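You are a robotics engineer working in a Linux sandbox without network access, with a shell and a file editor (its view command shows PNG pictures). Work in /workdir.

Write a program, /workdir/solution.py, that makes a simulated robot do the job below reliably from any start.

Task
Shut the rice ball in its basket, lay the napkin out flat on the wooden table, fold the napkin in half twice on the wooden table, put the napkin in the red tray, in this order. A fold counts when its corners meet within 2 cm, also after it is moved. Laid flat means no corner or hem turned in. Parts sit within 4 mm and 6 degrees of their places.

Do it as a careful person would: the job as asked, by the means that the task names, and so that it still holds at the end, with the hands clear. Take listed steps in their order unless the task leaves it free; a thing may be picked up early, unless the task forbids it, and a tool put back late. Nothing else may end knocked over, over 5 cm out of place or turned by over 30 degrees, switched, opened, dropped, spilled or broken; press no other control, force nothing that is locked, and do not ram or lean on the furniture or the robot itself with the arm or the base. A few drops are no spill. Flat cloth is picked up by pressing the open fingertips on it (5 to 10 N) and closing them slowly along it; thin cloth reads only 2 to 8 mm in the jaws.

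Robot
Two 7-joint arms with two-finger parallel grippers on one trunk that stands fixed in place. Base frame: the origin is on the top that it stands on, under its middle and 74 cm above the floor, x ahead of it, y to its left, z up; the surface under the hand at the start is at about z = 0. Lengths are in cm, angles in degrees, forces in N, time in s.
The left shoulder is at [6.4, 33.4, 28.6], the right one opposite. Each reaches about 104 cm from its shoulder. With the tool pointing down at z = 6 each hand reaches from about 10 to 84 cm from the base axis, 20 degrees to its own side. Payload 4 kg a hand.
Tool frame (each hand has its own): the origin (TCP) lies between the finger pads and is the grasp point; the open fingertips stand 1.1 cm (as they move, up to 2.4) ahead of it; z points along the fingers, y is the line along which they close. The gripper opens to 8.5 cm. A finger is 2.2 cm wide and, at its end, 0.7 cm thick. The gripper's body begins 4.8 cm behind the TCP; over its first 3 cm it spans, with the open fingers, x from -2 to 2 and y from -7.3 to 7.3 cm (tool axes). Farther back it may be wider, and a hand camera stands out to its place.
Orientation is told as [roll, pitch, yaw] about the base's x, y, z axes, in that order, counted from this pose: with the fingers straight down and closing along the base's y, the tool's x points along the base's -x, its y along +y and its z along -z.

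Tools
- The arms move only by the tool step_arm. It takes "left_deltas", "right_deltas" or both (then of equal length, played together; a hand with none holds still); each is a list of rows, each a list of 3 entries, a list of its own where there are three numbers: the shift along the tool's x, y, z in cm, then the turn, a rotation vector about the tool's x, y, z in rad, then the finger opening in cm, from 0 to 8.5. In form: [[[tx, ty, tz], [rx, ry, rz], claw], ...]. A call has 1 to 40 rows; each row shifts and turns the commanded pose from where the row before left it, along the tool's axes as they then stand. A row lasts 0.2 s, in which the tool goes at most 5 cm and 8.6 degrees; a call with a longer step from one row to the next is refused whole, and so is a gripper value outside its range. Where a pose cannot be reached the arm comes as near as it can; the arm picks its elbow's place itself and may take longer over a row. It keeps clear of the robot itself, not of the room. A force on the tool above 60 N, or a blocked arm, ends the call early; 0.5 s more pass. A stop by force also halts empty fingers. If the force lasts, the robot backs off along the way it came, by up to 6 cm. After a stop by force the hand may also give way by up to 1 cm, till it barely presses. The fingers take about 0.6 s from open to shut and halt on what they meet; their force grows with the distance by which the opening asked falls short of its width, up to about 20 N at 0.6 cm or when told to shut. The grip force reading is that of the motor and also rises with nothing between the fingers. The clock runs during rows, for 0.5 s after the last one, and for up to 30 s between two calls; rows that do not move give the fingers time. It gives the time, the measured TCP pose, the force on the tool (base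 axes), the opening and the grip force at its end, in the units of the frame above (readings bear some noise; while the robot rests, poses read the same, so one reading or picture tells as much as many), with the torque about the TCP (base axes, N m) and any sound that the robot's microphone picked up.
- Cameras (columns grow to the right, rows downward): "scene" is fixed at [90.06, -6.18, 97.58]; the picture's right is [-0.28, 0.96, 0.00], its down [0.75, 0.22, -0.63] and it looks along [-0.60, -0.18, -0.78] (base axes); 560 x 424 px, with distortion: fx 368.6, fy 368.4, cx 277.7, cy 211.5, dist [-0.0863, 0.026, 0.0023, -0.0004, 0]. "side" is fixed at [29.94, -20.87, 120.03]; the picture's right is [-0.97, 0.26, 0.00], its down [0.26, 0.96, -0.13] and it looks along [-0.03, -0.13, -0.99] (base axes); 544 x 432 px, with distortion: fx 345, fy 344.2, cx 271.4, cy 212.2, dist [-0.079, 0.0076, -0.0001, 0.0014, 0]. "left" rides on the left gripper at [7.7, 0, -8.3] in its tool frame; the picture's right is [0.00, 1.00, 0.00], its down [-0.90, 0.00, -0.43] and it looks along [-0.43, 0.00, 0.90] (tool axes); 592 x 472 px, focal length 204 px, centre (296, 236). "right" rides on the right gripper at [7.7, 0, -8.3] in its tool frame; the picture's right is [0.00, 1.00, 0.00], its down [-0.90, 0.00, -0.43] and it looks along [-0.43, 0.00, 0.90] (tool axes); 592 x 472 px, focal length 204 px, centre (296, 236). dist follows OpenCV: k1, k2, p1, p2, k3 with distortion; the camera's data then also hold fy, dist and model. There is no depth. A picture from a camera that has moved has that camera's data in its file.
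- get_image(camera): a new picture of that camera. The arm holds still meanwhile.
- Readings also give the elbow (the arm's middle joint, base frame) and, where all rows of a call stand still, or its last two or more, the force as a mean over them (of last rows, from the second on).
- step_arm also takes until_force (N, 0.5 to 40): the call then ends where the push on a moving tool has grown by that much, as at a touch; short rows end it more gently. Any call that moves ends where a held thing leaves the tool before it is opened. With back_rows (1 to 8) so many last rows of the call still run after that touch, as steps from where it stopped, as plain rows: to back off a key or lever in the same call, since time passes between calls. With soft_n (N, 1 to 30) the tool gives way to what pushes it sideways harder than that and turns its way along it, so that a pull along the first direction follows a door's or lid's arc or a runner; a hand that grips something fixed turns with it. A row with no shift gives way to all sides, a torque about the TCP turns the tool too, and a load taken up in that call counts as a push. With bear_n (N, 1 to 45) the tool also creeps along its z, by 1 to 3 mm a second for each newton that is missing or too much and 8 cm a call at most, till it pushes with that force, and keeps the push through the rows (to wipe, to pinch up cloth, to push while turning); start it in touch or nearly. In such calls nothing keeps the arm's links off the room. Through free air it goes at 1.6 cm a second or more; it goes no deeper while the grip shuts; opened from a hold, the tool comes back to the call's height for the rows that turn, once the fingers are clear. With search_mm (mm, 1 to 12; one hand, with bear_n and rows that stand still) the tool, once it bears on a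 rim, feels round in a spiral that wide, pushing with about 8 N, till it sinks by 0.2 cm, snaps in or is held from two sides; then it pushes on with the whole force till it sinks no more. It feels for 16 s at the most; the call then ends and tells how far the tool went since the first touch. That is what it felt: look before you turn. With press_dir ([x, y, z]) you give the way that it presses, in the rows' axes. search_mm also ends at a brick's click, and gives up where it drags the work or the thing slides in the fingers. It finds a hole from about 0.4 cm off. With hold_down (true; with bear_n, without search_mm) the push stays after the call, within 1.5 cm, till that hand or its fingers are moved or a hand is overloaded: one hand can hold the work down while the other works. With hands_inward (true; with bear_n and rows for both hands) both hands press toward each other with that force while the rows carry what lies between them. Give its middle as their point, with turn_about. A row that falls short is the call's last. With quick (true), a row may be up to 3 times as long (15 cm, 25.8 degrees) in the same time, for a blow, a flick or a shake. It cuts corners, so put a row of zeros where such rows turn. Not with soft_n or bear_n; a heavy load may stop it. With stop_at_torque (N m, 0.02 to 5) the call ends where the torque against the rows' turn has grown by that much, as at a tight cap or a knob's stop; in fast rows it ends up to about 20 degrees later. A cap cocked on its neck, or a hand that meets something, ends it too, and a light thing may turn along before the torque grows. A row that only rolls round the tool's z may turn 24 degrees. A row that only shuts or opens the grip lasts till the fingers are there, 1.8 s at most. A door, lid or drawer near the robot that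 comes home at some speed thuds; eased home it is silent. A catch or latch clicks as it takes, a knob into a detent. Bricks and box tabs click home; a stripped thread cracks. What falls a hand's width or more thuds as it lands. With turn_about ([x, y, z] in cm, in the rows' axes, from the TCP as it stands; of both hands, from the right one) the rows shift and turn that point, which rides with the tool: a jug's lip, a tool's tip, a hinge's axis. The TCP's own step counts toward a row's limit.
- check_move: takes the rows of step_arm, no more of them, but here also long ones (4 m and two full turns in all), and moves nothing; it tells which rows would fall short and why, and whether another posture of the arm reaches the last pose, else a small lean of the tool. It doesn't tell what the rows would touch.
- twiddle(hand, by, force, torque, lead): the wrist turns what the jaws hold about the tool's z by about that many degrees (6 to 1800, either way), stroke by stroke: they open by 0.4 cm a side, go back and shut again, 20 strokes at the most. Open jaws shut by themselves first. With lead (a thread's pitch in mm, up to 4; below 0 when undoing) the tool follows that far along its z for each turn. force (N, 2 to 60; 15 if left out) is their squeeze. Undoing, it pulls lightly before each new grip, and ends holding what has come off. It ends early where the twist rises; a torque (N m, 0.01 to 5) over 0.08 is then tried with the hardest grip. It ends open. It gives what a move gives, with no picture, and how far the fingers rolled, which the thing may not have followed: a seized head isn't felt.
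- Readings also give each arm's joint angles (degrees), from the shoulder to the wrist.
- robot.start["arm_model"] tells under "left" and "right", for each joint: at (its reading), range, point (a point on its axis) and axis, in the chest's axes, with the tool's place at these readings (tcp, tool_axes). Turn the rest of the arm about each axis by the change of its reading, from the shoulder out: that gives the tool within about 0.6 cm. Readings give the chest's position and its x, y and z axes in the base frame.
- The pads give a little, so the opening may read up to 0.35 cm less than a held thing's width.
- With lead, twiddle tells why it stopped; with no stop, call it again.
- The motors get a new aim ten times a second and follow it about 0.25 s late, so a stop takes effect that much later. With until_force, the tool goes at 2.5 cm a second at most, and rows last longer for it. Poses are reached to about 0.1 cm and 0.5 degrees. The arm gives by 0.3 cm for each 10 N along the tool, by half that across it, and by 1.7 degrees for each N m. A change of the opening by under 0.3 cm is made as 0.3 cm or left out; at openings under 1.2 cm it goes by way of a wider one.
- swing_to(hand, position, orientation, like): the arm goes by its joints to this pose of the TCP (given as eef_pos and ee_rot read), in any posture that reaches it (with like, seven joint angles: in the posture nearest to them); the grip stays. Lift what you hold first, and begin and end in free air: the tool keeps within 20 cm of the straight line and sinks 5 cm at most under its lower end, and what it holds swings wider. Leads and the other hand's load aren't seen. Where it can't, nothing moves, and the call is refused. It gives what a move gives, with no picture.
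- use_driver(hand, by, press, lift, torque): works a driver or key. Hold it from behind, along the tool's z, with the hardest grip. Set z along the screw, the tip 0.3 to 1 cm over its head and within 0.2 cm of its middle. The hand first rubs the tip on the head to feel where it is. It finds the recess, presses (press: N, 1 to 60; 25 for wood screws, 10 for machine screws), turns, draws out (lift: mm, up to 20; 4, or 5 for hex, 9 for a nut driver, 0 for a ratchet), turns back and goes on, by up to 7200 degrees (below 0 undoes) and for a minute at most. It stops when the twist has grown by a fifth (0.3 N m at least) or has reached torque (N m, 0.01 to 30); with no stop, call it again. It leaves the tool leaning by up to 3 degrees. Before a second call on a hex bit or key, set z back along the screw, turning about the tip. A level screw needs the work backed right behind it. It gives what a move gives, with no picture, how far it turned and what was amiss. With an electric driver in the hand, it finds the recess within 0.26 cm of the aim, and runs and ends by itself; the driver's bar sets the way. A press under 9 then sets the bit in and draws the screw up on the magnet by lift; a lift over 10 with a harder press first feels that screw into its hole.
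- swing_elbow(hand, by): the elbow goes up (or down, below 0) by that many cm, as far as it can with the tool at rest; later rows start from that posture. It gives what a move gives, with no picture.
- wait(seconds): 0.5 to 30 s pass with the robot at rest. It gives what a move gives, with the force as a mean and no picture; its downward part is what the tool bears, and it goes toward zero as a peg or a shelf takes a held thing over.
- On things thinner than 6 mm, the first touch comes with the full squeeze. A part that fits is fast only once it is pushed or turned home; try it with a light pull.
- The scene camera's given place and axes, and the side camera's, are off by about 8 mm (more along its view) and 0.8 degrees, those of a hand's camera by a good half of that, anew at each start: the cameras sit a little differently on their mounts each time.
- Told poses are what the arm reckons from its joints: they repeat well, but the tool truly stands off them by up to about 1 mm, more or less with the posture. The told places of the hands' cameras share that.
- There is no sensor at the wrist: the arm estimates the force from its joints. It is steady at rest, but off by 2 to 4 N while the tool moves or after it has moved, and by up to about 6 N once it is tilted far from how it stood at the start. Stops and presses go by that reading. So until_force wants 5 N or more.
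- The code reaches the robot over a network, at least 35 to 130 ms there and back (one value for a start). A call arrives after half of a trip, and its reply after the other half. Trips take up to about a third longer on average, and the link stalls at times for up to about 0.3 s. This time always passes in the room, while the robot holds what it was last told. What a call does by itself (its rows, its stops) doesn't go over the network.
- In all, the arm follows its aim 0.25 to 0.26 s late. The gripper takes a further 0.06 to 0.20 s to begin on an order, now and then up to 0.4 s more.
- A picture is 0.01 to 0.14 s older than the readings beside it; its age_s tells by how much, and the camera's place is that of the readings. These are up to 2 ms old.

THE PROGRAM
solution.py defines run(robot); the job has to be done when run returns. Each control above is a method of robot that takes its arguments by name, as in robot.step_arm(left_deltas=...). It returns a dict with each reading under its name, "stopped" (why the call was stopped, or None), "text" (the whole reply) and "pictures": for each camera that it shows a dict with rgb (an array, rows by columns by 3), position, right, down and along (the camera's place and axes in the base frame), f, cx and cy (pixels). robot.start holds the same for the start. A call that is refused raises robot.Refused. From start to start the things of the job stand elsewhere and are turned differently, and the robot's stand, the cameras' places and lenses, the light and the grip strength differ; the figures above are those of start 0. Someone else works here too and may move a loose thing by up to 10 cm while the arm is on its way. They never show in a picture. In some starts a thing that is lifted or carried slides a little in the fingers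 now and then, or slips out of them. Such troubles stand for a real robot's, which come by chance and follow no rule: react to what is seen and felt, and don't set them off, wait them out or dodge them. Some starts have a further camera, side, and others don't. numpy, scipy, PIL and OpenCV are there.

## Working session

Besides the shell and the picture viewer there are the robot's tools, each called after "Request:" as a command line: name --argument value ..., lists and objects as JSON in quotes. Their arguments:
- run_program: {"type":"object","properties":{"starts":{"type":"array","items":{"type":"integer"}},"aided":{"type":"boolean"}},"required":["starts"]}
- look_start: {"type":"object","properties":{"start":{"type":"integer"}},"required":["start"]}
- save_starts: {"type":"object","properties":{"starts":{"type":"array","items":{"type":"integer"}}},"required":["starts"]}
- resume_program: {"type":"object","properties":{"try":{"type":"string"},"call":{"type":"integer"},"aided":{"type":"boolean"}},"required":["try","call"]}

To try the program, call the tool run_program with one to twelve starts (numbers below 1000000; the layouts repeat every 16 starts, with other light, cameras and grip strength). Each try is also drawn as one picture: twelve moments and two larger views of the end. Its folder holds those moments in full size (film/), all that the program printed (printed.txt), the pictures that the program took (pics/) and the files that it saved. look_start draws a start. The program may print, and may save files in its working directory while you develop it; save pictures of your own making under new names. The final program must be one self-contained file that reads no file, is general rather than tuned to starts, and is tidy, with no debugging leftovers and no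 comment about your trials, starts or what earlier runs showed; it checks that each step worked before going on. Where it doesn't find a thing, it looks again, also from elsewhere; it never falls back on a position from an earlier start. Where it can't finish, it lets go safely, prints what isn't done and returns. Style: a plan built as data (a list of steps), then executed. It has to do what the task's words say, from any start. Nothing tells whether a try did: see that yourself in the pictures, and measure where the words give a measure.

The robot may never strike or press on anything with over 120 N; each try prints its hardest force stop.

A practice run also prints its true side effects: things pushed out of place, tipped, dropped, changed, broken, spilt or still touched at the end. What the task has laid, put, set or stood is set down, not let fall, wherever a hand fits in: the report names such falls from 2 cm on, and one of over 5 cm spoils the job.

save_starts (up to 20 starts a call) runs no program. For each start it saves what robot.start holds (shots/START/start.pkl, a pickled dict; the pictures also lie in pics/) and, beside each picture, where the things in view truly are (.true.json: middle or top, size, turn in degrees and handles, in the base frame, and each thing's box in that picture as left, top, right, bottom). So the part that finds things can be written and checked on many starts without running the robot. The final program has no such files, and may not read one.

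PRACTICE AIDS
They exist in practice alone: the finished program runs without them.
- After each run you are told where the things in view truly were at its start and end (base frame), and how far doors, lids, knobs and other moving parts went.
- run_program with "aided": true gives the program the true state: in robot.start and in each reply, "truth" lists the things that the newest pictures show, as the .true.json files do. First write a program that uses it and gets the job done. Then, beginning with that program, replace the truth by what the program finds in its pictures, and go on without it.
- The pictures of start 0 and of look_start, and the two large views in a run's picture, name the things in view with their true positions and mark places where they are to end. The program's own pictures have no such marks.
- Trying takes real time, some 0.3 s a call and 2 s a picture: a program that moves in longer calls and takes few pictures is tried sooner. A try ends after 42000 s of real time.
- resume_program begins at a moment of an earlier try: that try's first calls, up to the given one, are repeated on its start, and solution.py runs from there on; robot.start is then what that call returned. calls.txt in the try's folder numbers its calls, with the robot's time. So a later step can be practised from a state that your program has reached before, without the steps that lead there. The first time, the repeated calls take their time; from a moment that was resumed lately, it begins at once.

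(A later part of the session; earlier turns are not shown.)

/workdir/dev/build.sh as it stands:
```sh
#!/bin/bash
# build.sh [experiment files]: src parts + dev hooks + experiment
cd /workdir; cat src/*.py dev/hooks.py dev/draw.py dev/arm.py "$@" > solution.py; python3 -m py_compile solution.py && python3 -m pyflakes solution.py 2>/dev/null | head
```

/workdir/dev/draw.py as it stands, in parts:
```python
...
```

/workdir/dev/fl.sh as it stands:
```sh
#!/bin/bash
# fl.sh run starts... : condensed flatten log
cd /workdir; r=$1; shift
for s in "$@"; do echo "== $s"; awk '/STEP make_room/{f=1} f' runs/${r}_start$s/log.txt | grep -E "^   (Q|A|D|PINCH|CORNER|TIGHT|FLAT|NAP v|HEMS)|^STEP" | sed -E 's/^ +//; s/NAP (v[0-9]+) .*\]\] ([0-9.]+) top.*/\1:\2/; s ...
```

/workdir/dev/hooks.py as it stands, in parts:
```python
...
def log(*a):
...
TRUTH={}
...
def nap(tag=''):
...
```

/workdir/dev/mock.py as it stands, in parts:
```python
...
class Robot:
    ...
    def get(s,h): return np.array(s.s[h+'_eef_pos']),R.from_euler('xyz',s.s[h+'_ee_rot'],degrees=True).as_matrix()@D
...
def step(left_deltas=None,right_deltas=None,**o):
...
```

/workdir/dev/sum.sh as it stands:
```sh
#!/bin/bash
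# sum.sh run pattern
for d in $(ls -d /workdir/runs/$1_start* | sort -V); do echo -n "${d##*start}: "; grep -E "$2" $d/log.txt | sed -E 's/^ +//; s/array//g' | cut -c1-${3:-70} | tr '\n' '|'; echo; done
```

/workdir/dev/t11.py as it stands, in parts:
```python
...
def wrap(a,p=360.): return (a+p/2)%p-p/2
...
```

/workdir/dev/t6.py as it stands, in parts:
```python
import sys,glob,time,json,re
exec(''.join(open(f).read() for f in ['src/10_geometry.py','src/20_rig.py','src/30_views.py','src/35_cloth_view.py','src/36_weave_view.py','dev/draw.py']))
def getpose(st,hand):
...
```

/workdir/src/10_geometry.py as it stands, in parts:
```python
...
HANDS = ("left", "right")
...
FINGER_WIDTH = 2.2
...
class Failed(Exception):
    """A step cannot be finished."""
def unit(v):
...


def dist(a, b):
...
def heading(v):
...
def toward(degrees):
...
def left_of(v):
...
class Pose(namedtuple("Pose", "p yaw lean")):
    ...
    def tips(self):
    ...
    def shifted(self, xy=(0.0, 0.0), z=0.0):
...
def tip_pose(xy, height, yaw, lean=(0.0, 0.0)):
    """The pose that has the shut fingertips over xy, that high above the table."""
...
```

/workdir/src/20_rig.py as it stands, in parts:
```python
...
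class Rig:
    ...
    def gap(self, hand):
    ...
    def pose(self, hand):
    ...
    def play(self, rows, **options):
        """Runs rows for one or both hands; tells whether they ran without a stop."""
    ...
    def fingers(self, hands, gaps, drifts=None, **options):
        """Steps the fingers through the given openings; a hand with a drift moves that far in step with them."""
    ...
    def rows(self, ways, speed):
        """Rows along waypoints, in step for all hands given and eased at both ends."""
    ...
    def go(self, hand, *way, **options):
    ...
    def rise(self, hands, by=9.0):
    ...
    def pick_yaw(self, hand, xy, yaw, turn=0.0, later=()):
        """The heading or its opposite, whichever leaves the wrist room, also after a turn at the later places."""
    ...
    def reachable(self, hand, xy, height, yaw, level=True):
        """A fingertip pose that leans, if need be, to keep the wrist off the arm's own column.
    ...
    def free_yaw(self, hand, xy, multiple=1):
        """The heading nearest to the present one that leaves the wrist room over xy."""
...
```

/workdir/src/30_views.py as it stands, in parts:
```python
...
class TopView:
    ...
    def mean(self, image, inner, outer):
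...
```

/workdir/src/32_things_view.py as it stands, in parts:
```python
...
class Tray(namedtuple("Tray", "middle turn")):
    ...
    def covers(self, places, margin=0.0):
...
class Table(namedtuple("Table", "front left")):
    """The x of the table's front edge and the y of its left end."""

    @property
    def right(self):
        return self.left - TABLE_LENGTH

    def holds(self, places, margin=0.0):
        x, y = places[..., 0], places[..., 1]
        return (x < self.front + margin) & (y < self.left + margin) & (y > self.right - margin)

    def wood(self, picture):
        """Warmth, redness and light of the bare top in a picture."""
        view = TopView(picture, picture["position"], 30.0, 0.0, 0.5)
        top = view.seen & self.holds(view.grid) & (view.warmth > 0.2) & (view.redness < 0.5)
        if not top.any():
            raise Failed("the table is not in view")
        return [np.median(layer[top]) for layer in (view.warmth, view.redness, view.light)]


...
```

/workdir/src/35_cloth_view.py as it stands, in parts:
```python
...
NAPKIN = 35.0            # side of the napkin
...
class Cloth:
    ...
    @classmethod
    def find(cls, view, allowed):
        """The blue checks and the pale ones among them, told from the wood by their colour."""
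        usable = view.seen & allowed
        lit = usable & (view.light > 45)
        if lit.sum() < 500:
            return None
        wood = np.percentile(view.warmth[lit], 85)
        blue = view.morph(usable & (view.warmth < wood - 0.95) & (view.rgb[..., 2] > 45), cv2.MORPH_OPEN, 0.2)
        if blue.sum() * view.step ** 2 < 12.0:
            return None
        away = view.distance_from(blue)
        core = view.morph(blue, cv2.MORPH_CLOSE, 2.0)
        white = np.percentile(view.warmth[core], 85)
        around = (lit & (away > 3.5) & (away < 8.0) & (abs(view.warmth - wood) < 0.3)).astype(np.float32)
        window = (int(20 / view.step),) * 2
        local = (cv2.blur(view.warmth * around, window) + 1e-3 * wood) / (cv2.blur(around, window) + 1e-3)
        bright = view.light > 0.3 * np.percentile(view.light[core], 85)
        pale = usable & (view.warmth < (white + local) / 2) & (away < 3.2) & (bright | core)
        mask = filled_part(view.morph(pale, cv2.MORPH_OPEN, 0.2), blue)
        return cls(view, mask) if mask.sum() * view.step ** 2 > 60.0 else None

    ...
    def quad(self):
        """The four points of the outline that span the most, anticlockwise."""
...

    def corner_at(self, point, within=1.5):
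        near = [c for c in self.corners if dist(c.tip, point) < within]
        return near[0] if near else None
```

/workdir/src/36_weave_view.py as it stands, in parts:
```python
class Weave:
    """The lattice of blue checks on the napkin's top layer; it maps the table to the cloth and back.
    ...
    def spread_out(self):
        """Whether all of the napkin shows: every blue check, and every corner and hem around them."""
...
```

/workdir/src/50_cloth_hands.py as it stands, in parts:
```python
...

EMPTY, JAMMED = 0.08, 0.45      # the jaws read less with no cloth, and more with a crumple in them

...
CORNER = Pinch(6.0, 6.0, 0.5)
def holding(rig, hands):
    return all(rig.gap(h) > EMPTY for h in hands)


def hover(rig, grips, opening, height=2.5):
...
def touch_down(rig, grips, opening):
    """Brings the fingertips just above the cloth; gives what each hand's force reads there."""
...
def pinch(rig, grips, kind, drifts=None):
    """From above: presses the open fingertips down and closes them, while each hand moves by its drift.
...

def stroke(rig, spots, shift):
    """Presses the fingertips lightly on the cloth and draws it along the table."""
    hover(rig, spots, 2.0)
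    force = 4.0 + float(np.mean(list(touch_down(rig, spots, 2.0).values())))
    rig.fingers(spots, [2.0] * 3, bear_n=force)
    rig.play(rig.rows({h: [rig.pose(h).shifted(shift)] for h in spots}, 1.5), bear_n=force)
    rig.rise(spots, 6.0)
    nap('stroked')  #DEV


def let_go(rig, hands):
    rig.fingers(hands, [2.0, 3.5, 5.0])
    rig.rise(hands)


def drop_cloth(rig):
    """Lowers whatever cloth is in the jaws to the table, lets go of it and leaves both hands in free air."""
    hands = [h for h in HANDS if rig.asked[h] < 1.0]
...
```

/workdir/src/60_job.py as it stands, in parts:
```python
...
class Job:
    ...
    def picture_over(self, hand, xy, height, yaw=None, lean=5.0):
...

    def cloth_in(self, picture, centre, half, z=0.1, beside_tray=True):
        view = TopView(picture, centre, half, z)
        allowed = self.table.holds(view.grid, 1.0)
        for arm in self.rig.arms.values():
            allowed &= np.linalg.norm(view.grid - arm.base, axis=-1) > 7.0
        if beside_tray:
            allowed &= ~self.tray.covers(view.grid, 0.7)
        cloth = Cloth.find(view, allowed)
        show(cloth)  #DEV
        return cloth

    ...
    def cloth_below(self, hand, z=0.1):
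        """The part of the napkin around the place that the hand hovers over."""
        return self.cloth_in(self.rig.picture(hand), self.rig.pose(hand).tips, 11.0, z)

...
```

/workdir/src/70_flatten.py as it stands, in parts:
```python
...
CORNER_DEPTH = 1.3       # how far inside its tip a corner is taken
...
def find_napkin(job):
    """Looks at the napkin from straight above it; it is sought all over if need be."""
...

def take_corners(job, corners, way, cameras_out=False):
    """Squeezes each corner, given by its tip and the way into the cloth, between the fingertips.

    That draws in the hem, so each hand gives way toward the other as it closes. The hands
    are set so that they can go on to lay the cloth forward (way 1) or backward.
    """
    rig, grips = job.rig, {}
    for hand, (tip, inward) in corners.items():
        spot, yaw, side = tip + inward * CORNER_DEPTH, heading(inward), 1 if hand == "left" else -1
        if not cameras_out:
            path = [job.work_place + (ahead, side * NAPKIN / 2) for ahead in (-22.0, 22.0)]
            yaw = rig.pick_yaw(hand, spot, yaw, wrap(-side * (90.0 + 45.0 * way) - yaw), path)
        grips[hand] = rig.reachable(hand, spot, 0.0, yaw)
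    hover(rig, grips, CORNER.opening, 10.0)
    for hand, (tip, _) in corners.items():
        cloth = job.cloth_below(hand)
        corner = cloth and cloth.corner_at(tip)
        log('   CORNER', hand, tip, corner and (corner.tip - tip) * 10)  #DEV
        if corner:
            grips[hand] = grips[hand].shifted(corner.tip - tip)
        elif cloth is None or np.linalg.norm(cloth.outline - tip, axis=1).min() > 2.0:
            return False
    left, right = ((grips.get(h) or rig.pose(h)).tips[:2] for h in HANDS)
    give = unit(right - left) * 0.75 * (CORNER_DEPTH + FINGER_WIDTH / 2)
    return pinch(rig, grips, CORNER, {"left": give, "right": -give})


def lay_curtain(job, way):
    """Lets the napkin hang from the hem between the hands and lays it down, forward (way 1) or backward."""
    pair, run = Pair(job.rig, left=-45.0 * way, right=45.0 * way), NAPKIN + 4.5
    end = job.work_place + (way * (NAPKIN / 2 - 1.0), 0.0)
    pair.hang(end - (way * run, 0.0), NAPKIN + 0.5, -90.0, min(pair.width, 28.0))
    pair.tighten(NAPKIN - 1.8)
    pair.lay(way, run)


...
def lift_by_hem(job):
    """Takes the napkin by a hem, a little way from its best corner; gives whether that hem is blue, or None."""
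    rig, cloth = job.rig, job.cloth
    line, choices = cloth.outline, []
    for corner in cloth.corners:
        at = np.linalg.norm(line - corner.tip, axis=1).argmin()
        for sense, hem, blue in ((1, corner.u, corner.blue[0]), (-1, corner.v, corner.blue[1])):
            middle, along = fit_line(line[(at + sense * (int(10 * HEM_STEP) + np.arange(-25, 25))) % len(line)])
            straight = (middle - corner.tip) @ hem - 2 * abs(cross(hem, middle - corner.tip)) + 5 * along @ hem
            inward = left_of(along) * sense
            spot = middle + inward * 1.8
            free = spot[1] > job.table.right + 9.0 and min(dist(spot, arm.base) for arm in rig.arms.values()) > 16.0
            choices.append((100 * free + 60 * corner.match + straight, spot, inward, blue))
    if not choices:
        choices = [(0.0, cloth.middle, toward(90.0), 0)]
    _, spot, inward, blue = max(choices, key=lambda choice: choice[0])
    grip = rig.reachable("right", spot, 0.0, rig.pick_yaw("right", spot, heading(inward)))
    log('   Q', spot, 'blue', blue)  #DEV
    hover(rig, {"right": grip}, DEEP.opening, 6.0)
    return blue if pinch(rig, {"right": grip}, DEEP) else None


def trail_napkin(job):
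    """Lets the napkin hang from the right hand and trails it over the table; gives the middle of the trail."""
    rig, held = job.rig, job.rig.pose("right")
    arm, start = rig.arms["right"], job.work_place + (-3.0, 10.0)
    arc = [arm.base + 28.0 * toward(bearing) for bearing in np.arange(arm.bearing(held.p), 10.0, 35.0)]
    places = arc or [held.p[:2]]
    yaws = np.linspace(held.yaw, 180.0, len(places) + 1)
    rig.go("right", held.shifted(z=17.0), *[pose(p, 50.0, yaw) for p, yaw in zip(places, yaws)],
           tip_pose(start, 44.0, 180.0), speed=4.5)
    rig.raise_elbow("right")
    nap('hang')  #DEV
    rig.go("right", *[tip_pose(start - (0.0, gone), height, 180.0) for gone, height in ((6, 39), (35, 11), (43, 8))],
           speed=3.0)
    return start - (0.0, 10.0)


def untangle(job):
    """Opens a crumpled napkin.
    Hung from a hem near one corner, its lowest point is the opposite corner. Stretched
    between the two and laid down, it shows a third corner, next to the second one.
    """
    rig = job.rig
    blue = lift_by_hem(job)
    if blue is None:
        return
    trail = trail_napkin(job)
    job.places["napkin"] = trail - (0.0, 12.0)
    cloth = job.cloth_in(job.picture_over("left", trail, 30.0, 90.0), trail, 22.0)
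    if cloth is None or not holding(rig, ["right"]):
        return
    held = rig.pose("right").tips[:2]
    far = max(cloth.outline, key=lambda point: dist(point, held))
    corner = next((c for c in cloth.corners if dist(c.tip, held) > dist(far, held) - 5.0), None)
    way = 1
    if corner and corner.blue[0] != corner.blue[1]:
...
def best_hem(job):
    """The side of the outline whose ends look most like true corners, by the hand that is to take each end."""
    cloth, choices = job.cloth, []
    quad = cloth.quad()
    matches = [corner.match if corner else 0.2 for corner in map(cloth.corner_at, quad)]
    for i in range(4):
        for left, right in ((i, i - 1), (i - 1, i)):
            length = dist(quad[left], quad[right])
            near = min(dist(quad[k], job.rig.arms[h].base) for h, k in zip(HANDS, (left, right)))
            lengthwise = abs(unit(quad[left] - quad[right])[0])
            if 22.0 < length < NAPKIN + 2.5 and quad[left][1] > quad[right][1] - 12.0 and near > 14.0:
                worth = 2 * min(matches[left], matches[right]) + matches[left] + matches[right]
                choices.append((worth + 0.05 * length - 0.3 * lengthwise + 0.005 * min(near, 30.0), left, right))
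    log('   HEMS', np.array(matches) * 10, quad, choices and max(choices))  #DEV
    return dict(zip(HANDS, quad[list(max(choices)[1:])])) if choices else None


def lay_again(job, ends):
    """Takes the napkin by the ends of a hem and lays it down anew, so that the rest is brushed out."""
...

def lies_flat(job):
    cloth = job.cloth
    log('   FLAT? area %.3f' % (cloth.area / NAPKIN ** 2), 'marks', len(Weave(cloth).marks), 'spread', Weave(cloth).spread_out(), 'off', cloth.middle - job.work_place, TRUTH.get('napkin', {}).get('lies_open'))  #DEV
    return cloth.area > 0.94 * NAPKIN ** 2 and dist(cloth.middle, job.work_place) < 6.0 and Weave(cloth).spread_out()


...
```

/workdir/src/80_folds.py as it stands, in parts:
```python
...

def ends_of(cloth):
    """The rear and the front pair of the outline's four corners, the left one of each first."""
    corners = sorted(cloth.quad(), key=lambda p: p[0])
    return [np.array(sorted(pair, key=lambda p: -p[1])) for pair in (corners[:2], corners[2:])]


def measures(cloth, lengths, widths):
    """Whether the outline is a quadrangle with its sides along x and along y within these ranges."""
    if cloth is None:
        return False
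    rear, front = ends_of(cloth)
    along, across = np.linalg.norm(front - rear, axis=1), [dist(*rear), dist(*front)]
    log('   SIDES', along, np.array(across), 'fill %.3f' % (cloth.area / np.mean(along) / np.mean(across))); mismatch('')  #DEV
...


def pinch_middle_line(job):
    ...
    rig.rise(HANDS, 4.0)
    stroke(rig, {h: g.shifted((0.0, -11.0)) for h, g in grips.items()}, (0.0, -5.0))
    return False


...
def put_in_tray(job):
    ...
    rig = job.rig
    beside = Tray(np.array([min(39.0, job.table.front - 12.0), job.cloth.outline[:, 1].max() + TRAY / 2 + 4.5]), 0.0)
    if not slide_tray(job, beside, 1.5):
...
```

```bash
cd /workdir && sed -n 28,45p src/32_things_view.py && python3 - <<'EOF'
def sub(p,old,new):
    s=open(p).read(); assert s.count(old)==1,(p,old,s.count(old)); open(p,'w').write(s.replace(old,new))
p='src/35_cloth_view.py'
sub(p,"if blue.sum() * view.step ** 2 < 12.0:","if blue.sum() * view.step ** 2 < least / 5:")
sub(p,"def find(cls, view, allowed):","def find(cls, view, allowed, least):")
sub(p,"view.step ** 2 > 60.0 else None","view.step ** 2 > least else None")
p='src/60_job.py'
sub(p,"def cloth_in(self, picture, centre, half, z=0.1, beside_tray=True):","def cloth_in(self, picture, centre, half, z=0.1, beside_tray=True, least=60.0):")
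sub(p,"Cloth.find(view, allowed)","Cloth.find(view, allowed, least)")
sub(p,"self.rig.pose(hand).tips, 11.0, z)","self.rig.pose(hand).tips, 11.0, z, least=12.0)")
sub(p,'''    @property
    def work_place''','''    def has_room(self, spot):
        """Whether the open jaws can be pressed on the table there."""
        return bool(self.table.holds(spot, 0.5) and spot[1] > self.table.right + 9.0 and not self.tray.covers(spot, 4.0)
                    and all(dist(spot, arm.base) > 15.0 for arm in self.rig.arms.values())
                    and dist(spot, self.places.get("basket", (np.inf, 0.0))) > 12.0)

    @property
    def work_place''')
p='src/50_cloth_hands.py'
sub(p,'''EMPTY, JAMMED = 0.08, 0.45      # the jaws read less with no cloth, and more with a crumple in them''','''EMPTY, CRAMMED = 0.08, 1.6      # the jaws read less with no cloth in them, and more only with something else''')
sub(p,"all(rig.gap(h) > EMPTY for h in hands)","all(EMPTY < rig.gap(h) < CRAMMED for h in hands)")
s=open(p).read(); old=s[s.index("def stroke("):s.index("def let_go")]
sub(p,old,'''def stroke(rig, spots, shift):
    """Presses the fingertips lightly on the cloth and draws it along the table, the hands parting a little."""
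    apart = 0.4 * unit(spots["left"] - spots["right"])
    shifts, grips = {"left": shift + apart, "right": shift - apart}, {}
    for hand, spot in spots.items():
        yaw = rig.pick_yaw(hand, spot, 0.0)
        lean = max((rig.reachable(hand, at, 0.0, yaw).lean for at in (spot, spot + shift)), key=np.linalg.norm)
        grips[hand] = tip_pose(spot, 0.0, yaw, lean)
    hover(rig, grips, 2.0)
    force = 4.0 + float(np.mean(list(touch_down(rig, grips, 2.0).values())))
    rig.fingers(HANDS, [2.0] * 6, bear_n=force)
    rig.play(rig.rows({h: [rig.pose(h).shifted(shifts[h])] for h in HANDS}, 1.0), bear_n=force)
    rig.rise(HANDS, 6.0)
    nap('stroked')  #DEV


''')
p='src/80_folds.py'
sub(p,"stroke(rig, {h: g.shifted((0.0, -11.0)) for h, g in grips.items()}, (0.0, -5.0))","stroke(rig, {h: g.tips[:2] - (0.0, 12.0) for h, g in grips.items()}, np.array([0.0, -4.0]))")
p='src/70_flatten.py'
s=open(p).read(); old=s[s.index("def take_corners("):s.index("def lay_curtain")]
sub(p,old,'''def take_corners(job, corners, way, cameras_out=False):
    """Squeezes each corner, given by its tip and the way into the cloth, between the fingertips.

    That draws in the hem, so each hand gives way toward the other as it closes. The hands
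    are set so that they can go on to lay the cloth forward (way 1) or backward.
    """
    rig, aims = job.rig, {}
    for hand, (tip, inward) in corners.items():
        spot, yaw, side = tip + inward * CORNER_DEPTH, heading(inward), 1 if hand == "left" else -1
        if not job.has_room(spot):
            return False
        if not cameras_out:
            path = [job.work_place + (ahead, side * NAPKIN / 2) for ahead in (-22.0, 22.0)]
            yaw = rig.pick_yaw(hand, spot, yaw, wrap(-side * (90.0 + 45.0 * way) - yaw), path)
        aims[hand] = rig.reachable(hand, spot, 0.0, yaw)
    for within in (1.5, 2.5):
        hover(rig, aims, CORNER.opening, 10.0)
        grips = dict(aims)
        for hand, (tip, _) in corners.items():
            cloth = job.cloth_below(hand)
            corner = cloth and cloth.corner_at(tip, within)
            log('   CORNER', hand, tip, corner and (corner.tip - tip) * 10)  #DEV
            if corner:
                grips[hand] = aims[hand].shifted(corner.tip - tip)
            elif cloth is None or np.linalg.norm(cloth.outline - tip, axis=1).min() > 2.0:
                return False
        left, right = ((grips.get(h) or rig.pose(h)).tips[:2] for h in HANDS)
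        give = unit(right - left) * 0.75 * (CORNER_DEPTH + FINGER_WIDTH / 2)
        if pinch(rig, grips, CORNER, {"left": give, "right": -give}):
            return True
        let_go(rig, grips)
    return False


''')
sub(p,'''            free = spot[1] > job.table.right + 9.0 and min(dist(spot, arm.base) for arm in rig.arms.values()) > 16.0
            choices.append((100 * free + 60 * corner.match + straight, spot, inward, blue))
    if not choices:
        choices = [(0.0, cloth.middle, toward(90.0), 0)]
''','''            if job.has_room(spot):
                choices.append((60 * corner.match + straight, spot, inward, blue))
    if not choices:
        free = [spot for spot in cloth.view.grid[cloth.depth > 1.5][::20] if job.has_room(spot)]
        if not free:
            raise Failed("the napkin lies where no hand can take it")
        choices = [(0.0, min(free, key=lambda spot: dist(spot, job.work_place)), toward(90.0), 0)]
''')
sub(p,'''    arm, start = rig.arms["right"], job.work_place + (-3.0, 10.0)''','''    arm, start = rig.arms["right"], job.work_place + (-3.0, 15.0)''')
sub(p,'''tip_pose(start, 44.0, 180.0), speed=4.5)''','''tip_pose(start, 43.0, 180.0), speed=4.5)''')
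sub(p,'''    rig.go("right", *[tip_pose(start - (0.0, gone), height, 180.0) for gone, height in ((6, 39), (35, 11), (43, 8))],
           speed=3.0)
    return start - (0.0, 10.0)''','''    end = max(start[1] - 50.0, -38.0)
    path = ((0.1, 35.0), (0.2, 31.0), (0.55, 26.0), (0.9, 14.0), (1.0, 13.0))
    rig.go("right", *[tip_pose((start[0], start[1] + share * (end - start[1])), height, 180.0) for share, height in path],
           speed=3.0)
    return np.array([start[0], end + 26.0])''')
sub(p,"gives the middle of the trail.","gives where its end should lie.")
sub(p,'''    job.places["napkin"] = trail - (0.0, 12.0)''','''    job.places["napkin"] = trail - (0.0, 10.0)''')
sub(p,'''            if 22.0 < length < NAPKIN + 2.5 and quad[left][1] > quad[right][1] - 12.0 and near > 14.0:''','''            free = job.has_room(quad[left] * 0.96 + cloth.middle * 0.04) and job.has_room(quad[right] * 0.96 + cloth.middle * 0.04)
            if 22.0 < length < NAPKIN + 2.5 and quad[left][1] > quad[right][1] - 12.0 and free:''')
s=open(p).read(); old=s[s.index("def lies_flat("):]
sub(p,old,'''def smooth(job):
    """Draws the open napkin a little way by its front or rear hem, which pulls out ridges and ripples."""
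    way = -1 if job.cloth.middle[0] > job.work_place[0] - 1.5 else 1
    left, right = ends_of(job.cloth)[way > 0]
    ahead = left_of(unit(right - left)) * way
    spots = {"left": left + unit(right - left) * 5.0, "right": right + unit(left - right) * 5.0}
    stroke(job.rig, {hand: spot - 2.8 * ahead for hand, spot in spots.items()}, 3.0 * ahead)


def lies_flat(job):
    cloth = job.cloth
    log('   FLAT? area %.3f' % (cloth.area / NAPKIN ** 2), 'marks', len(Weave(cloth).marks), 'spread', Weave(cloth).spread_out(), TRUTH.get('napkin', {}).get('lies_open'), 'off', cloth.middle - job.work_place)  #DEV
    return cloth.area > 0.96 * NAPKIN ** 2 and Weave(cloth).spread_out()


def lay_out(job):
    """One more attempt at opening the napkin, by the way that fits how it lies."""
    if job.cloth is None:
        find_napkin(job)
    job.layings += 1
    half_open = job.cloth.area > (0.6 if job.layings % 3 else 0.8) * NAPKIN ** 2
    ends = best_hem(job) if half_open and dist(job.cloth.middle, job.work_place) < 14.0 else None
    if ends:
        lay_again(job, ends)
    else:
        untangle(job)
    drop_cloth(job.rig)
    find_napkin(job)
    lies_flat(job)  #DEV
    for least in (0.9, 0.97):
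        if job.cloth.area < least * NAPKIN ** 2 or dist(job.cloth.middle, job.work_place) > 7.0:
            break
        smooth(job)
        find_napkin(job)
        if lies_flat(job):
            return True
    return False
''')
p='src/80_folds.py'
s=open(p).read(); old=s[s.index("def ends_of("):s.index("def measures")]
sub(p,old,'')
p='src/35_cloth_view.py'
s=open(p).read()
s+='''
    def ends(self):
        """The rear and the front pair of those four points, the left one of each first."""
        corners = sorted(self.quad(), key=lambda p: p[0])
        return [np.array(sorted(pair, key=lambda p: -p[1])) for pair in (corners[:2], corners[2:])]
'''
# keep ends right after quad
blk=s[s.index("\n    def ends(self):"):]; s=s[:s.index("\n    def ends(self):")]
s=s.replace("\n    def corner_at(self", blk+"\n    def corner_at(self")
open(p,'w').write(s)
import re
for p in ('src/70_flatten.py','src/80_folds.py'):
    s=open(p).read(); s=re.sub(r"ends_of\(([a-z.]+)\)",r"\1.ends()",s); open(p,'w').write(s)
EOF
cat > dev/full.py <<'EOF'
def extra_views(job,z):
    rig=job.rig; c=job.cloth.middle
    for off,h in (((0,0),22.),((0,9),22.),((0,-9),22.),((9,0),22.)):
        job.picture_over('right',c+off,h,rig.free_yaw('right',c,90))
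def verdict(job,step,worked):
    if step.act is lay_out and not worked and job.layings>=6: raise Failed('dev: enough layings')
    if step.act is fold_again and job.cloth: extra_views(job,.3); return True
    return worked
EOF
dev/build.sh dev/full.py; python3 dev/mock.py 3 2>&1 | tail -5
```

```text
    @property
    def right(self):
        return self.left - TABLE_LENGTH

    def holds(self, places, margin=0.0):
        x, y = places[..., 0], places[..., 1]
        return (x < self.front + margin) & (y < self.left + margin) & (y > self.right - margin)

    def wood(self, picture):
        """Warmth, redness and light of the bare top in a picture."""
        view = TopView(picture, picture["position"], 30.0, 0.0, 0.5)
        top = view.seen & self.holds(view.grid) & (view.warmth > 0.2) & (view.redness < 0.5)
        if not top.any():
            raise Failed("the table is not in view")
        return [np.median(layer[top]) for layer in (view.warmth, view.redness, view.light)]


swing left call 121
swing left call 162
swing left call 203
Not done (no try is left): fold the napkin in half; fold the napkin in half again; put the napkin in the tray; slide the tray back.
done 485.3000000000002 240
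```

```bash
cd /workdir && sed -i 's/max() + TRAY \/ 2 + 4.5\]/max() + TRAY \/ 2 + 5.0]/' src/80_folds.py && dev/build.sh dev/full.py
```

```text
(no output)
```

Request:
run_program --starts '[112,113,114,115,116,117,118,119,120,121,122,123]' --aided true

```text
start 112: the program ran to its end; ended at 592 s after 284 calls; force stops 0; side effects: none; picture: runs/044_start112/film.png
truly, at the start (base frame, cm): rice basket middle [42.8, -52.2, 4.0], turned 108.0 degrees; sticky rice ball middle [53.8, -67.6, 2.8], turned 100.0 degrees; woven lid middle [36.8, -77.9, 3.7], turned -43.0 degrees; napkin middle [16.2, -72.6, 1.8], its own corners [[19.8, -67.7, 0.1], [25.5, -76.9, 1.8], [16.2, -82.4, 0.1], [0.8, -65.4, 0.2]], 35% lying open; wooden table top [16.5, -22.5, 0.0], turned -90.0 degrees; rice tray top [35.7, 5.5, 0.4], turned 95.0 degrees; red tray middle [35.7, 5.5, 1.0], turned 95.0 degrees; rice board middle [45.1, -74.0, 0.5], turned 78.0 degrees
truly, at the end (base frame, cm): rice basket middle [42.7, -52.3, 4.0], turned 107.0 degrees; sticky rice ball middle [41.9, -52.2, 5.6], turned 105.0 degrees; woven lid middle [42.8, -52.4, 7.6], turned -41.0 degrees; napkin middle [30.9, -11.8, 0.7], its own corners [[13.4, -23.4, 0.1], [48.9, -21.8, 0.1], [46.4, -6.9, 0.4], [21.1, 2.4, 0.1]], 50% lying open; wooden table top [16.5, -22.5, 0.0], turned -90.0 degrees; rice tray top [35.7, 5.3, 0.4], turned 95.0 degrees; red tray middle [35.7, 5.3, 1.0], turned 95.0 degrees
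Not done (dev: enough layings): lay the napkin out flat; fold the napkin in half; fold the napkin in half again; put the napkin in the tray; slide the tray back.

start 113: the program ran to its end; ended at 557 s after 296 calls; force stops 0; side effects: none; picture: runs/044_start113/film.png
truly, at the start (base frame, cm): rice basket middle [45.5, -45.8, 4.0], turned -148.0 degrees; sticky rice ball middle [55.3, -66.9, 2.2], turned -6.0 degrees; woven lid middle [43.1, -77.4, 3.6], turned -57.0 degrees; napkin middle [18.8, -71.6, 1.8], its own corners [[21.5, -67.8, 0.1], [28.7, -72.0, 2.2], [21.7, -83.9, 0.1], [6.1, -66.1, 0.1]], 37% lying open; wooden table top [16.5, -17.5, 0.0], turned -90.0 degrees; rice tray top [38.3, 9.1, 0.4], turned 78.0 degrees; red tray middle [38.3, 9.1, 1.0], turned 78.0 degrees; rice board middle [47.2, -65.7, 0.5], turned 82.0 degrees
truly, at the end (base frame, cm): rice basket middle [45.6, -45.7, 4.0], turned -148.0 degrees; sticky rice ball middle [45.2, -45.7, 5.6], turned -4.0 degrees; woven lid middle [45.5, -45.8, 7.6], turned -57.0 degrees; napkin middle [30.7, -8.0, 0.6], its own corners [[48.7, -21.0, 0.1], [44.9, -4.9, 1.5], [20.3, 8.5, 1.1], [13.5, -19.8, 1.8]], 58% lying open; wooden table top [16.5, -17.5, 0.0], turned -90.0 degrees; rice tray top [38.6, 9.2, 0.4], turned 78.0 degrees; red tray middle [38.6, 9.2, 1.0], turned 78.0 degrees; rice board middle [47.2, -65.7, 0.5], turned 82.0 degrees
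Not done (dev: enough layings): lay the napkin out flat; fold the napkin in half; fold the napkin in half again; put the napkin in the tray; slide the tray back.

start 114: the program ran to its end; ended at 603 s after 320 calls; force stops 0; side effects: none; picture: runs/044_start114/film.png
truly, at the start (base frame, cm): rice basket middle [43.6, -55.7, 4.0], turned 107.0 degrees; sticky rice ball middle [36.9, -66.2, 2.2], turned 1.0 degrees; woven lid middle [37.5, -85.1, 3.6], turned 150.0 degrees; napkin middle [15.5, -86.2, 1.7], its own corners [[20.6, -82.9, 0.1], [25.5, -90.4, 0.8], [16.0, -95.5, 0.1], [3.2, -81.4, 0.1]], 33% lying open; wooden table top [16.5, -27.5, 0.0], turned -90.0 degrees; rice tray top [37.8, -6.6, 0.4], turned 113.0 degrees; red tray middle [37.8, -6.6, 1.0], turned 113.0 degrees
truly, at the end (base frame, cm): rice basket middle [43.7, -55.7, 4.0], turned 107.0 degrees; sticky rice ball middle [43.7, -55.7, 5.6], turned 1.0 degrees; woven lid middle [43.7, -55.8, 7.6], turned 147.0 degrees; napkin middle [36.6, -23.0, 1.0], its own corners [[49.9, -15.6, 1.6], [26.3, -11.4, 0.1], [21.5, -32.5, 1.3], [54.0, -29.5, 2.0]], 40% lying open; wooden table top [16.5, -27.5, 0.0], turned -90.0 degrees; rice tray top [38.0, -6.9, 0.4], turned 113.0 degrees; red tray middle [38.0, -6.9, 1.0], turned 113.0 degrees
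Not done (dev: enough layings): lay the napkin out flat; fold the napkin in half; fold the napkin in half again; put the napkin in the tray; slide the tray back.

start 115: the program ran to its end; ended at 428 s after 237 calls; force stops 0; side effects: none; picture: runs/044_start115/film.png
truly, at the start (base frame, cm): rice basket middle [45.6, -49.8, 4.0], turned -93.0 degrees; sticky rice ball middle [44.6, -64.0, 3.2], turned -109.0 degrees; woven lid middle [38.7, -77.8, 3.9], turned 124.0 degrees; napkin middle [20.2, -77.7, 1.7], its own corners [[24.9, -76.5, 0.1], [29.3, -81.7, 1.8], [21.9, -93.3, 0.1], [5.9, -72.1, 0.1]], 34% lying open; wooden table top [16.5, -22.5, 0.0], turned -90.0 degrees; rice tray top [35.6, 5.2, 0.4], turned 79.0 degrees; rice board middle [41.5, -69.5, 0.5], turned 90.0 degrees; red tray middle [35.6, 5.2, 1.0], turned 79.0 degrees
truly, at the end (base frame, cm): rice basket middle [46.2, -50.5, 4.0], turned -89.0 degrees; sticky rice ball middle [46.2, -50.5, 5.6], turned -106.0 degrees; woven lid middle [46.3, -50.6, 7.6], turned 128.0 degrees; napkin middle [36.5, 4.9, 0.9], its own corners [[46.9, 10.3, 2.9], [45.9, 11.2, 1.4], [46.0, 11.2, 1.4], [33.9, 7.4, 0.7]], 25% lying open; wooden table top [16.5, -22.5, 0.0], turned -90.0 degrees; rice tray top [35.5, 5.5, 0.4], turned 79.0 degrees; red tray middle [35.5, 5.5, 1.0], turned 79.0 degrees; rice board middle [41.6, -69.5, 0.5], turned 90.0 degrees
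Done.

start 116: the program ran to its end; ended at 543 s after 308 calls; force stops 0; side effects: none; picture: runs/044_start116/film.png
truly, at the start (base frame, cm): rice basket middle [45.1, -48.1, 4.0], turned -150.0 degrees; sticky rice ball middle [50.7, -67.6, 3.2], turned 161.0 degrees; woven lid middle [36.3, -75.2, 3.6], turned -65.0 degrees; napkin middle [14.9, -74.9, 1.8], its own corners [[19.9, -73.4, 0.1], [23.1, -81.4, 1.1], [11.9, -81.0, 0.1], [7.9, -62.1, 0.1]], 28% lying open; wooden table top [16.5, -22.5, 0.0], turned -90.0 degrees; rice tray top [36.0, -0.3, 0.4], turned 79.0 degrees; red tray middle [36.0, -0.3, 1.0], turned 79.0 degrees; rice board middle [46.0, -71.7, 0.5], turned 74.0 degrees
truly, at the end (base frame, cm): rice basket middle [45.2, -48.1, 4.0], turned -149.0 degrees; sticky rice ball middle [45.2, -48.0, 5.6], turned 156.0 degrees; woven lid middle [45.2, -48.2, 7.6], turned -71.0 degrees; napkin middle [33.7, -16.6, 0.9], its own corners [[20.6, -6.2, 1.1], [46.1, -13.0, 0.1], [50.0, -30.1, 0.7], [19.8, -21.3, 1.0]], 42% lying open; wooden table top [16.5, -22.5, 0.0], turned -90.0 degrees; rice tray top [35.9, -0.3, 0.4], turned 78.0 degrees; red tray middle [35.9, -0.3, 1.0], turned 78.0 degrees; rice board middle [46.0, -71.7, 0.5], turned 74.0 degrees
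Not done (dev: enough layings): lay the napkin out flat; fold the napkin in half; fold the napkin in half again; put the napkin in the tray; slide the tray back.

start 117: the program ran to its end; ended at 361 s after 217 calls; force stops 0; side effects: none; picture: runs/044_start117/film.png
truly, at the start (base frame, cm): rice basket middle [50.1, -52.0, 4.0], turned 79.0 degrees; sticky rice ball middle [44.7, -42.6, 2.2], turned 94.0 degrees; woven lid middle [44.7, -75.7, 4.0], turned -74.0 degrees; napkin middle [19.9, -77.2, 1.8], its own corners [[23.6, -72.8, 0.1], [30.3, -80.8, 1.0], [21.9, -85.2, 0.1], [5.3, -68.8, 0.1]], 34% lying open; wooden table top [16.5, -22.5, 0.0], turned -90.0 degrees; rice tray top [33.1, 2.4, 0.4], turned 67.0 degrees; rice board middle [43.1, -69.9, 0.5], turned 85.0 degrees; red tray middle [33.1, 2.4, 1.0], turned 67.0 degrees
truly, at the end (base frame, cm): rice basket middle [50.1, -52.0, 4.0], turned 79.0 degrees; sticky rice ball middle [50.1, -51.9, 5.6], turned 96.0 degrees; woven lid middle [50.1, -51.9, 7.6], turned -74.0 degrees; napkin middle [34.6, 1.7, 0.9], its own corners [[45.4, 6.1, 2.4], [45.2, 6.3, 1.9], [44.7, 6.4, 0.6], [45.4, 6.3, 0.5]], 25% lying open; wooden table top [16.5, -22.5, 0.0], turned -90.0 degrees; rice tray top [33.3, 2.4, 0.4], turned 66.0 degrees; red tray middle [33.3, 2.4, 1.0], turned 66.0 degrees; rice board middle [43.1, -69.9, 0.5], turned 85.0 degrees
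Done.

start 118: the program ran to its end; ended at 373 s after 214 calls; force stops 0; side effects: none; picture: runs/044_start118/film.png
truly, at the start (base frame, cm): rice basket middle [46.8, -57.5, 4.0], turned 9.0 degrees; sticky rice ball middle [45.7, -91.1, 2.7], turned 2.0 degrees; woven lid middle [34.7, -87.6, 3.5], turned 172.0 degrees; napkin middle [17.7, -86.9, 1.8], its own corners [[21.8, -85.5, 0.1], [27.7, -91.3, 1.3], [16.7, -94.3, 0.1], [7.3, -73.9, 0.1]], 34% lying open; wooden table top [16.5, -27.5, 0.0], turned -90.0 degrees; rice tray top [37.0, -2.8, 0.4], turned 107.0 degrees; red tray middle [37.0, -2.8, 1.0], turned 107.0 degrees
truly, at the end (base frame, cm): rice basket middle [46.9, -57.4, 4.0], turned 10.0 degrees; sticky rice ball middle [46.5, -56.6, 5.6], turned 2.0 degrees; woven lid middle [46.9, -57.3, 7.6], turned 172.0 degrees; napkin middle [37.4, -4.1, 1.2], its own corners [[41.7, 7.4, 0.5], [42.3, 7.3, 0.5], [32.8, -10.4, 0.5], [42.0, 7.5, 0.6]], 24% lying open; wooden table top [16.5, -27.5, 0.0], turned -90.0 degrees; rice tray top [37.2, -2.9, 0.4], turned 106.0 degrees; red tray middle [37.2, -2.9, 1.0], turned 106.0 degrees
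Done.

start 119: the program ran to its end; ended at 513 s after 273 calls; force stops 0; side effects: none; picture: runs/044_start119/film.png
truly, at the start (base frame, cm): rice basket middle [46.9, -50.3, 4.0], turned -159.0 degrees; sticky rice ball middle [43.5, -64.8, 3.2], turned -84.0 degrees; woven lid middle [37.5, -82.7, 3.6], turned 156.0 degrees; napkin middle [11.8, -75.6, 1.5], its own corners [[15.7, -74.7, 0.1], [19.6, -83.1, 0.9], [7.6, -87.1, 0.1], [5.1, -62.4, 0.1]], 31% lying open; wooden table top [16.5, -22.5, 0.0], turned -90.0 degrees; rice tray top [33.0, 5.8, 0.4], turned 71.0 degrees; red tray middle [33.0, 5.8, 1.0], turned 71.0 degrees
truly, at the end (base frame, cm): rice basket middle [47.0, -50.4, 4.0], turned -159.0 degrees; sticky rice ball middle [46.8, -50.4, 5.6], turned -89.0 degrees; woven lid middle [47.1, -50.5, 7.6], turned 160.0 degrees; napkin middle [28.3, -12.9, 0.8], its own corners [[18.5, 4.0, 0.1], [16.8, -25.6, 1.1], [46.4, -25.0, 1.5], [41.3, -8.4, 0.4]], 51% lying open; wooden table top [16.5, -22.5, 0.0], turned -90.0 degrees; rice tray top [32.9, 5.6, 0.4], turned 71.0 degrees; red tray middle [32.9, 5.6, 1.0], turned 71.0 degrees; rice board middle [44.2, -73.2, 0.5], turned 76.0 degrees
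Not done (dev: enough layings): lay the napkin out flat; fold the napkin in half; fold the napkin in half again; put the napkin in the tray; slide the tray back.

start 120: the program ran to its end; ended at 380 s after 212 calls; force stops 0; side effects: none; picture: runs/044_start120/film.png
truly, at the start (base frame, cm): rice basket middle [43.1, -49.0, 4.0], turned 123.0 degrees; sticky rice ball middle [48.7, -63.7, 3.2], turned 20.0 degrees; woven lid middle [40.3, -83.8, 3.6], turned 51.0 degrees; napkin middle [21.2, -77.9, 1.6], its own corners [[25.7, -77.8, 0.1], [26.8, -87.9, 1.8], [17.1, -89.8, 0.1], [12.7, -62.8, 0.3]], 36% lying open; wooden table top [16.5, -22.5, 0.0], turned -90.0 degrees; rice tray top [35.8, 3.8, 0.4], turned 58.0 degrees; red tray middle [35.8, 3.8, 1.0], turned 58.0 degrees; rice board middle [43.4, -70.3, 0.5], turned 82.0 degrees
truly, at the end (base frame, cm): rice basket middle [43.1, -49.0, 4.0], turned 123.0 degrees; sticky rice ball middle [43.1, -49.0, 5.6], turned 18.0 degrees; woven lid middle [43.0, -49.1, 7.6], turned 50.0 degrees; napkin middle [36.4, 3.7, 0.8], its own corners [[47.0, 7.5, 0.8], [47.8, 7.2, 0.6], [47.6, 7.1, 0.5], [47.5, 7.1, 0.5]], 25% lying open; wooden table top [16.5, -22.5, 0.0], turned -90.0 degrees; rice tray top [35.7, 3.9, 0.4], turned 58.0 degrees; red tray middle [35.7, 3.9, 1.0], turned 58.0 degrees; rice board middle [43.4, -70.3, 0.5], turned 82.0 degrees
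Done.

start 121: the program ran to its end; ended at 435 s after 221 calls; force stops 0; side effects: none; picture: runs/044_start121/film.png
truly, at the start (base frame, cm): rice basket middle [47.6, -50.3, 4.0], turned 71.0 degrees; sticky rice ball middle [34.3, -62.6, 2.8], turned 140.0 degrees; woven lid middle [42.9, -81.6, 3.7], turned -61.0 degrees; napkin middle [22.9, -78.9, 1.9], its own corners [[25.2, -76.0, 0.1], [30.4, -81.4, 0.1], [21.3, -89.6, 0.1], [10.5, -69.2, 0.1]], 33% lying open; wooden table top [16.5, -22.5, 0.0], turned -90.0 degrees; rice tray top [39.4, 4.1, 0.4], turned 102.0 degrees; rice board middle [41.2, -69.9, 0.5], turned 90.0 degrees; red tray middle [39.4, 4.1, 1.0], turned 102.0 degrees
truly, at the end (base frame, cm): rice basket middle [47.7, -50.3, 4.0], turned 72.0 degrees; sticky rice ball middle [48.7, -50.4, 5.6], turned 143.0 degrees; woven lid middle [47.7, -50.3, 7.6], turned -61.0 degrees; napkin middle [45.5, -14.1, 1.1], its own corners [[36.5, -9.2, 0.7], [45.8, -9.7, 4.5], [43.3, -28.3, 1.6], [28.9, -20.5, 0.1]], 36% lying open; wooden table top [16.5, -22.5, 0.0], turned -90.0 degrees; rice tray top [39.3, 4.2, 0.4], turned 101.0 degrees; red tray middle [39.3, 4.2, 1.0], turned 101.0 degrees; rice board middle [41.2, -69.9, 0.5], turned 90.0 degrees
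Not done (dev: enough layings): lay the napkin out flat; fold the napkin in half; fold the napkin in half again; put the napkin in the tray; slide the tray back.

start 122: the program ran to its end; ended at 409 s after 228 calls; force stops 0; side effects: none; picture: runs/044_start122/film.png
truly, at the start (base frame, cm): rice basket middle [46.6, -53.7, 4.0], turned -172.0 degrees; sticky rice ball middle [38.7, -68.2, 2.3], turned -171.0 degrees; woven lid middle [38.1, -87.2, 3.6], turned -131.0 degrees; napkin middle [19.4, -83.9, 1.7], its own corners [[22.5, -81.3, 0.1], [30.0, -86.2, 1.6], [20.4, -93.1, 0.1], [5.0, -76.0, 0.1]], 32% lying open; wooden table top [16.5, -27.5, 0.0], turned -90.0 degrees; rice tray top [39.9, -0.4, 0.4], turned 92.0 degrees; red tray middle [39.9, -0.4, 1.0], turned 92.0 degrees
truly, at the end (base frame, cm): rice basket middle [46.6, -53.6, 4.0], turned -171.0 degrees; sticky rice ball middle [46.7, -53.7, 5.6], turned -168.0 degrees; woven lid middle [46.5, -53.6, 7.6], turned -131.0 degrees; napkin middle [39.9, -0.7, 1.2], its own corners [[48.2, 8.5, 0.5], [48.0, 6.8, 1.8], [48.9, 8.0, 1.9], [34.9, -7.3, 0.5]], 23% lying open; wooden table top [16.5, -27.5, 0.0], turned -90.0 degrees; rice tray top [39.8, -0.4, 0.4], turned 91.0 degrees; red tray middle [39.8, -0.4, 1.0], turned 91.0 degrees
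Done.

start 123: the program ran to its end; ended at 543 s after 292 calls; force stops 0; side effects: none; picture: runs/044_start123/film.png
truly, at the start (base frame, cm): rice basket middle [43.1, -51.7, 4.0], turned 162.0 degrees; sticky rice ball middle [46.4, -71.5, 2.2], turned 29.0 degrees; woven lid middle [33.0, -87.1, 3.6], turned -70.0 degrees; napkin middle [10.0, -80.6, 1.8], its own corners [[14.1, -78.3, 0.1], [18.7, -86.1, 0.8], [10.5, -91.1, 0.1], [-2.4, -70.8, 0.1]], 28% lying open; wooden table top [11.5, -27.5, 0.0], turned -90.0 degrees; rice tray top [31.5, -5.9, 0.4], turned 81.0 degrees; red tray middle [31.5, -5.9, 1.0], turned 81.0 degrees
truly, at the end (base frame, cm): rice basket middle [43.1, -51.7, 4.0], turned 162.0 degrees; sticky rice ball middle [43.2, -51.0, 5.6], turned 27.0 degrees; woven lid middle [43.0, -51.6, 7.6], turned -76.0 degrees; napkin middle [32.8, -22.6, 1.3], its own corners [[26.2, -17.6, 1.1], [42.5, -15.6, 3.4], [50.7, -25.5, 0.1], [21.8, -32.8, 0.2]], 29% lying open; wooden table top [11.5, -27.5, 0.0], turned -90.0 degrees; rice tray top [31.3, -5.6, 0.4], turned 82.0 degrees; red tray middle [31.3, -5.6, 1.0], turned 82.0 degrees
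Not done (dev: enough layings): lay the napkin out flat; fold the napkin in half; fold the napkin in half again; put the napkin in the tray; slide the tray back.
```

```bash
cd /workdir; dev/sum.sh 044 "FLAT\?|STEP (lay|fold|put_in)" 60 | sed -E 's/FLAT\? area //g; s/marks //g; s/spread //g; s/ off[^|]*//g; s/STEP lay_out//g; s/ t=[0-9]* call//g; s/False/F/g; s/True/T/g; s/STEP //g'
```

```text
112: 0.358 29 F 0.34| F 111|0.786 64 F 0.76| F 149|0.864 76 F 0.83| F 188|0.919 91 F 0.89|0.955 94 F 0.93| F 213|0.963 96 F 0.93|0.996 99 F 0.96|0.977 99 F 0.98| F 236|0.972 96 F 0.94|0.998 95 F 0.99|0.988 94 F 0.99| F 270|
113: 0.955 96 F 0.92|0.973 100 F 0.96|0.997 100 F 0.96| F 129|0.953 78 F 0.92|1.007 99 F 0.98|1.021 100 F 0.98| F 158|0.921 86 F 0.89|1.005 99 F 0.96|1.003 100 F 0.99| F 187|0.986 97 F 0.95|0.992 100 F 0.99|1.020 100 F 1.00| F 219|0.987 99 F 0.95|0.995 99 F 0.98|0.988 99 F 0.99| F 248|0.982 97 F 0.95|0.988 100 F 0.98|0.989 99 F 1.00| F 282|
114: 0.976 99 T 0.94|0.978 100 T 0.95| T 119|fold_once F 140|0.985 98 F 0.95|0.981 96 F 0.97|0.967 95 F 0.97| F 193|0.766 65 F 0.75| F 231|0.733 63 F 0.71| F 253|0.710 69 F 0.68| F 270|0.853 83 F 0.83| F 308|
115: 0.968 99 F 0.93|0.965 95 F 0.96| F 118|0.987 97 T 0.96|0.984 92 F 0.98|1.014 100 T 0.97| T 154|fold_once T 173|fold_again T 190|put_in_tray T 224|
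116: 0.957 98 F 0.93|0.971 99 F 0.94|0.986 100 F 0.96| F 150|0.967 99 F 0.93|0.978 98 F 0.96|0.995 100 F 0.96| F 179|0.944 92 F 0.91|0.983 99 F 0.96|1.003 100 F 0.98| F 208|0.964 98 F 0.93|0.986 98 F 0.96|1.002 100 F 0.97| F 237|0.972 97 F 0.94|0.976 95 F 0.96|1.004 99 F 0.97| F 266|0.981 98 F 0.95|0.975 93 F 0.97|1.005 99 F 0.99| F 295|
117: 0.809 79 F 0.77| F 102|0.968 97 F 0.93|1.000 98 F 0.99|1.019 100 T 0.98| T 134|fold_once T 153|fold_again T 170|put_in_tray T 204|
118: 0.971 97 F 0.94|0.984 95 F 0.97|1.013 99 T 0.98| T 130|fold_once T 149|fold_again T 166|put_in_tray T 201|
119: 0.353 19 F 0.34| F 122|0.924 85 F 0.89|0.951 90 F 0.95| F 167|0.942 89 F 0.90|0.963 90 F 0.92| F 191|0.956 89 F 0.91|0.971 90 F 0.93|0.966 90 F 0.94| F 220|0.889 81 F 0.86| F 235|0.928 90 F 0.89|0.966 90 F 0.93| F 261|
120: 0.946 96 F 0.91|0.984 97 F 0.96|1.004 100 T 0.99| T 128|fold_once T 148|fold_again T 165|put_in_tray T 199|
121: 0.819 70 F 0.80| F 110|0.854 79 F 0.83| F 128|0.826 79 F 0.80| F 143|0.853 80 F 0.83| F 160|0.795 72 F 0.77| F 179|0.643 32 F 0.61| F 209|
122: 0.769 64 F 0.75| F 112|0.970 97 F 0.94|0.990 99 F 0.98|1.015 100 T 0.97| T 144|fold_once T 163|fold_again T 180|put_in_tray T 215|
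123: 0.842 77 F 0.82| F 120|0.993 98 F 0.96|1.008 100 T 0.98| T 150|fold_once F 171|0.929 93 F 0.89|0.964 95 F 0.93| F 225|0.904 90 F 0.87|0.937 90 F 0.90| F 247|0.877 86 F 0.84| F 262|0.679 59 F 0.65| F 277|
```

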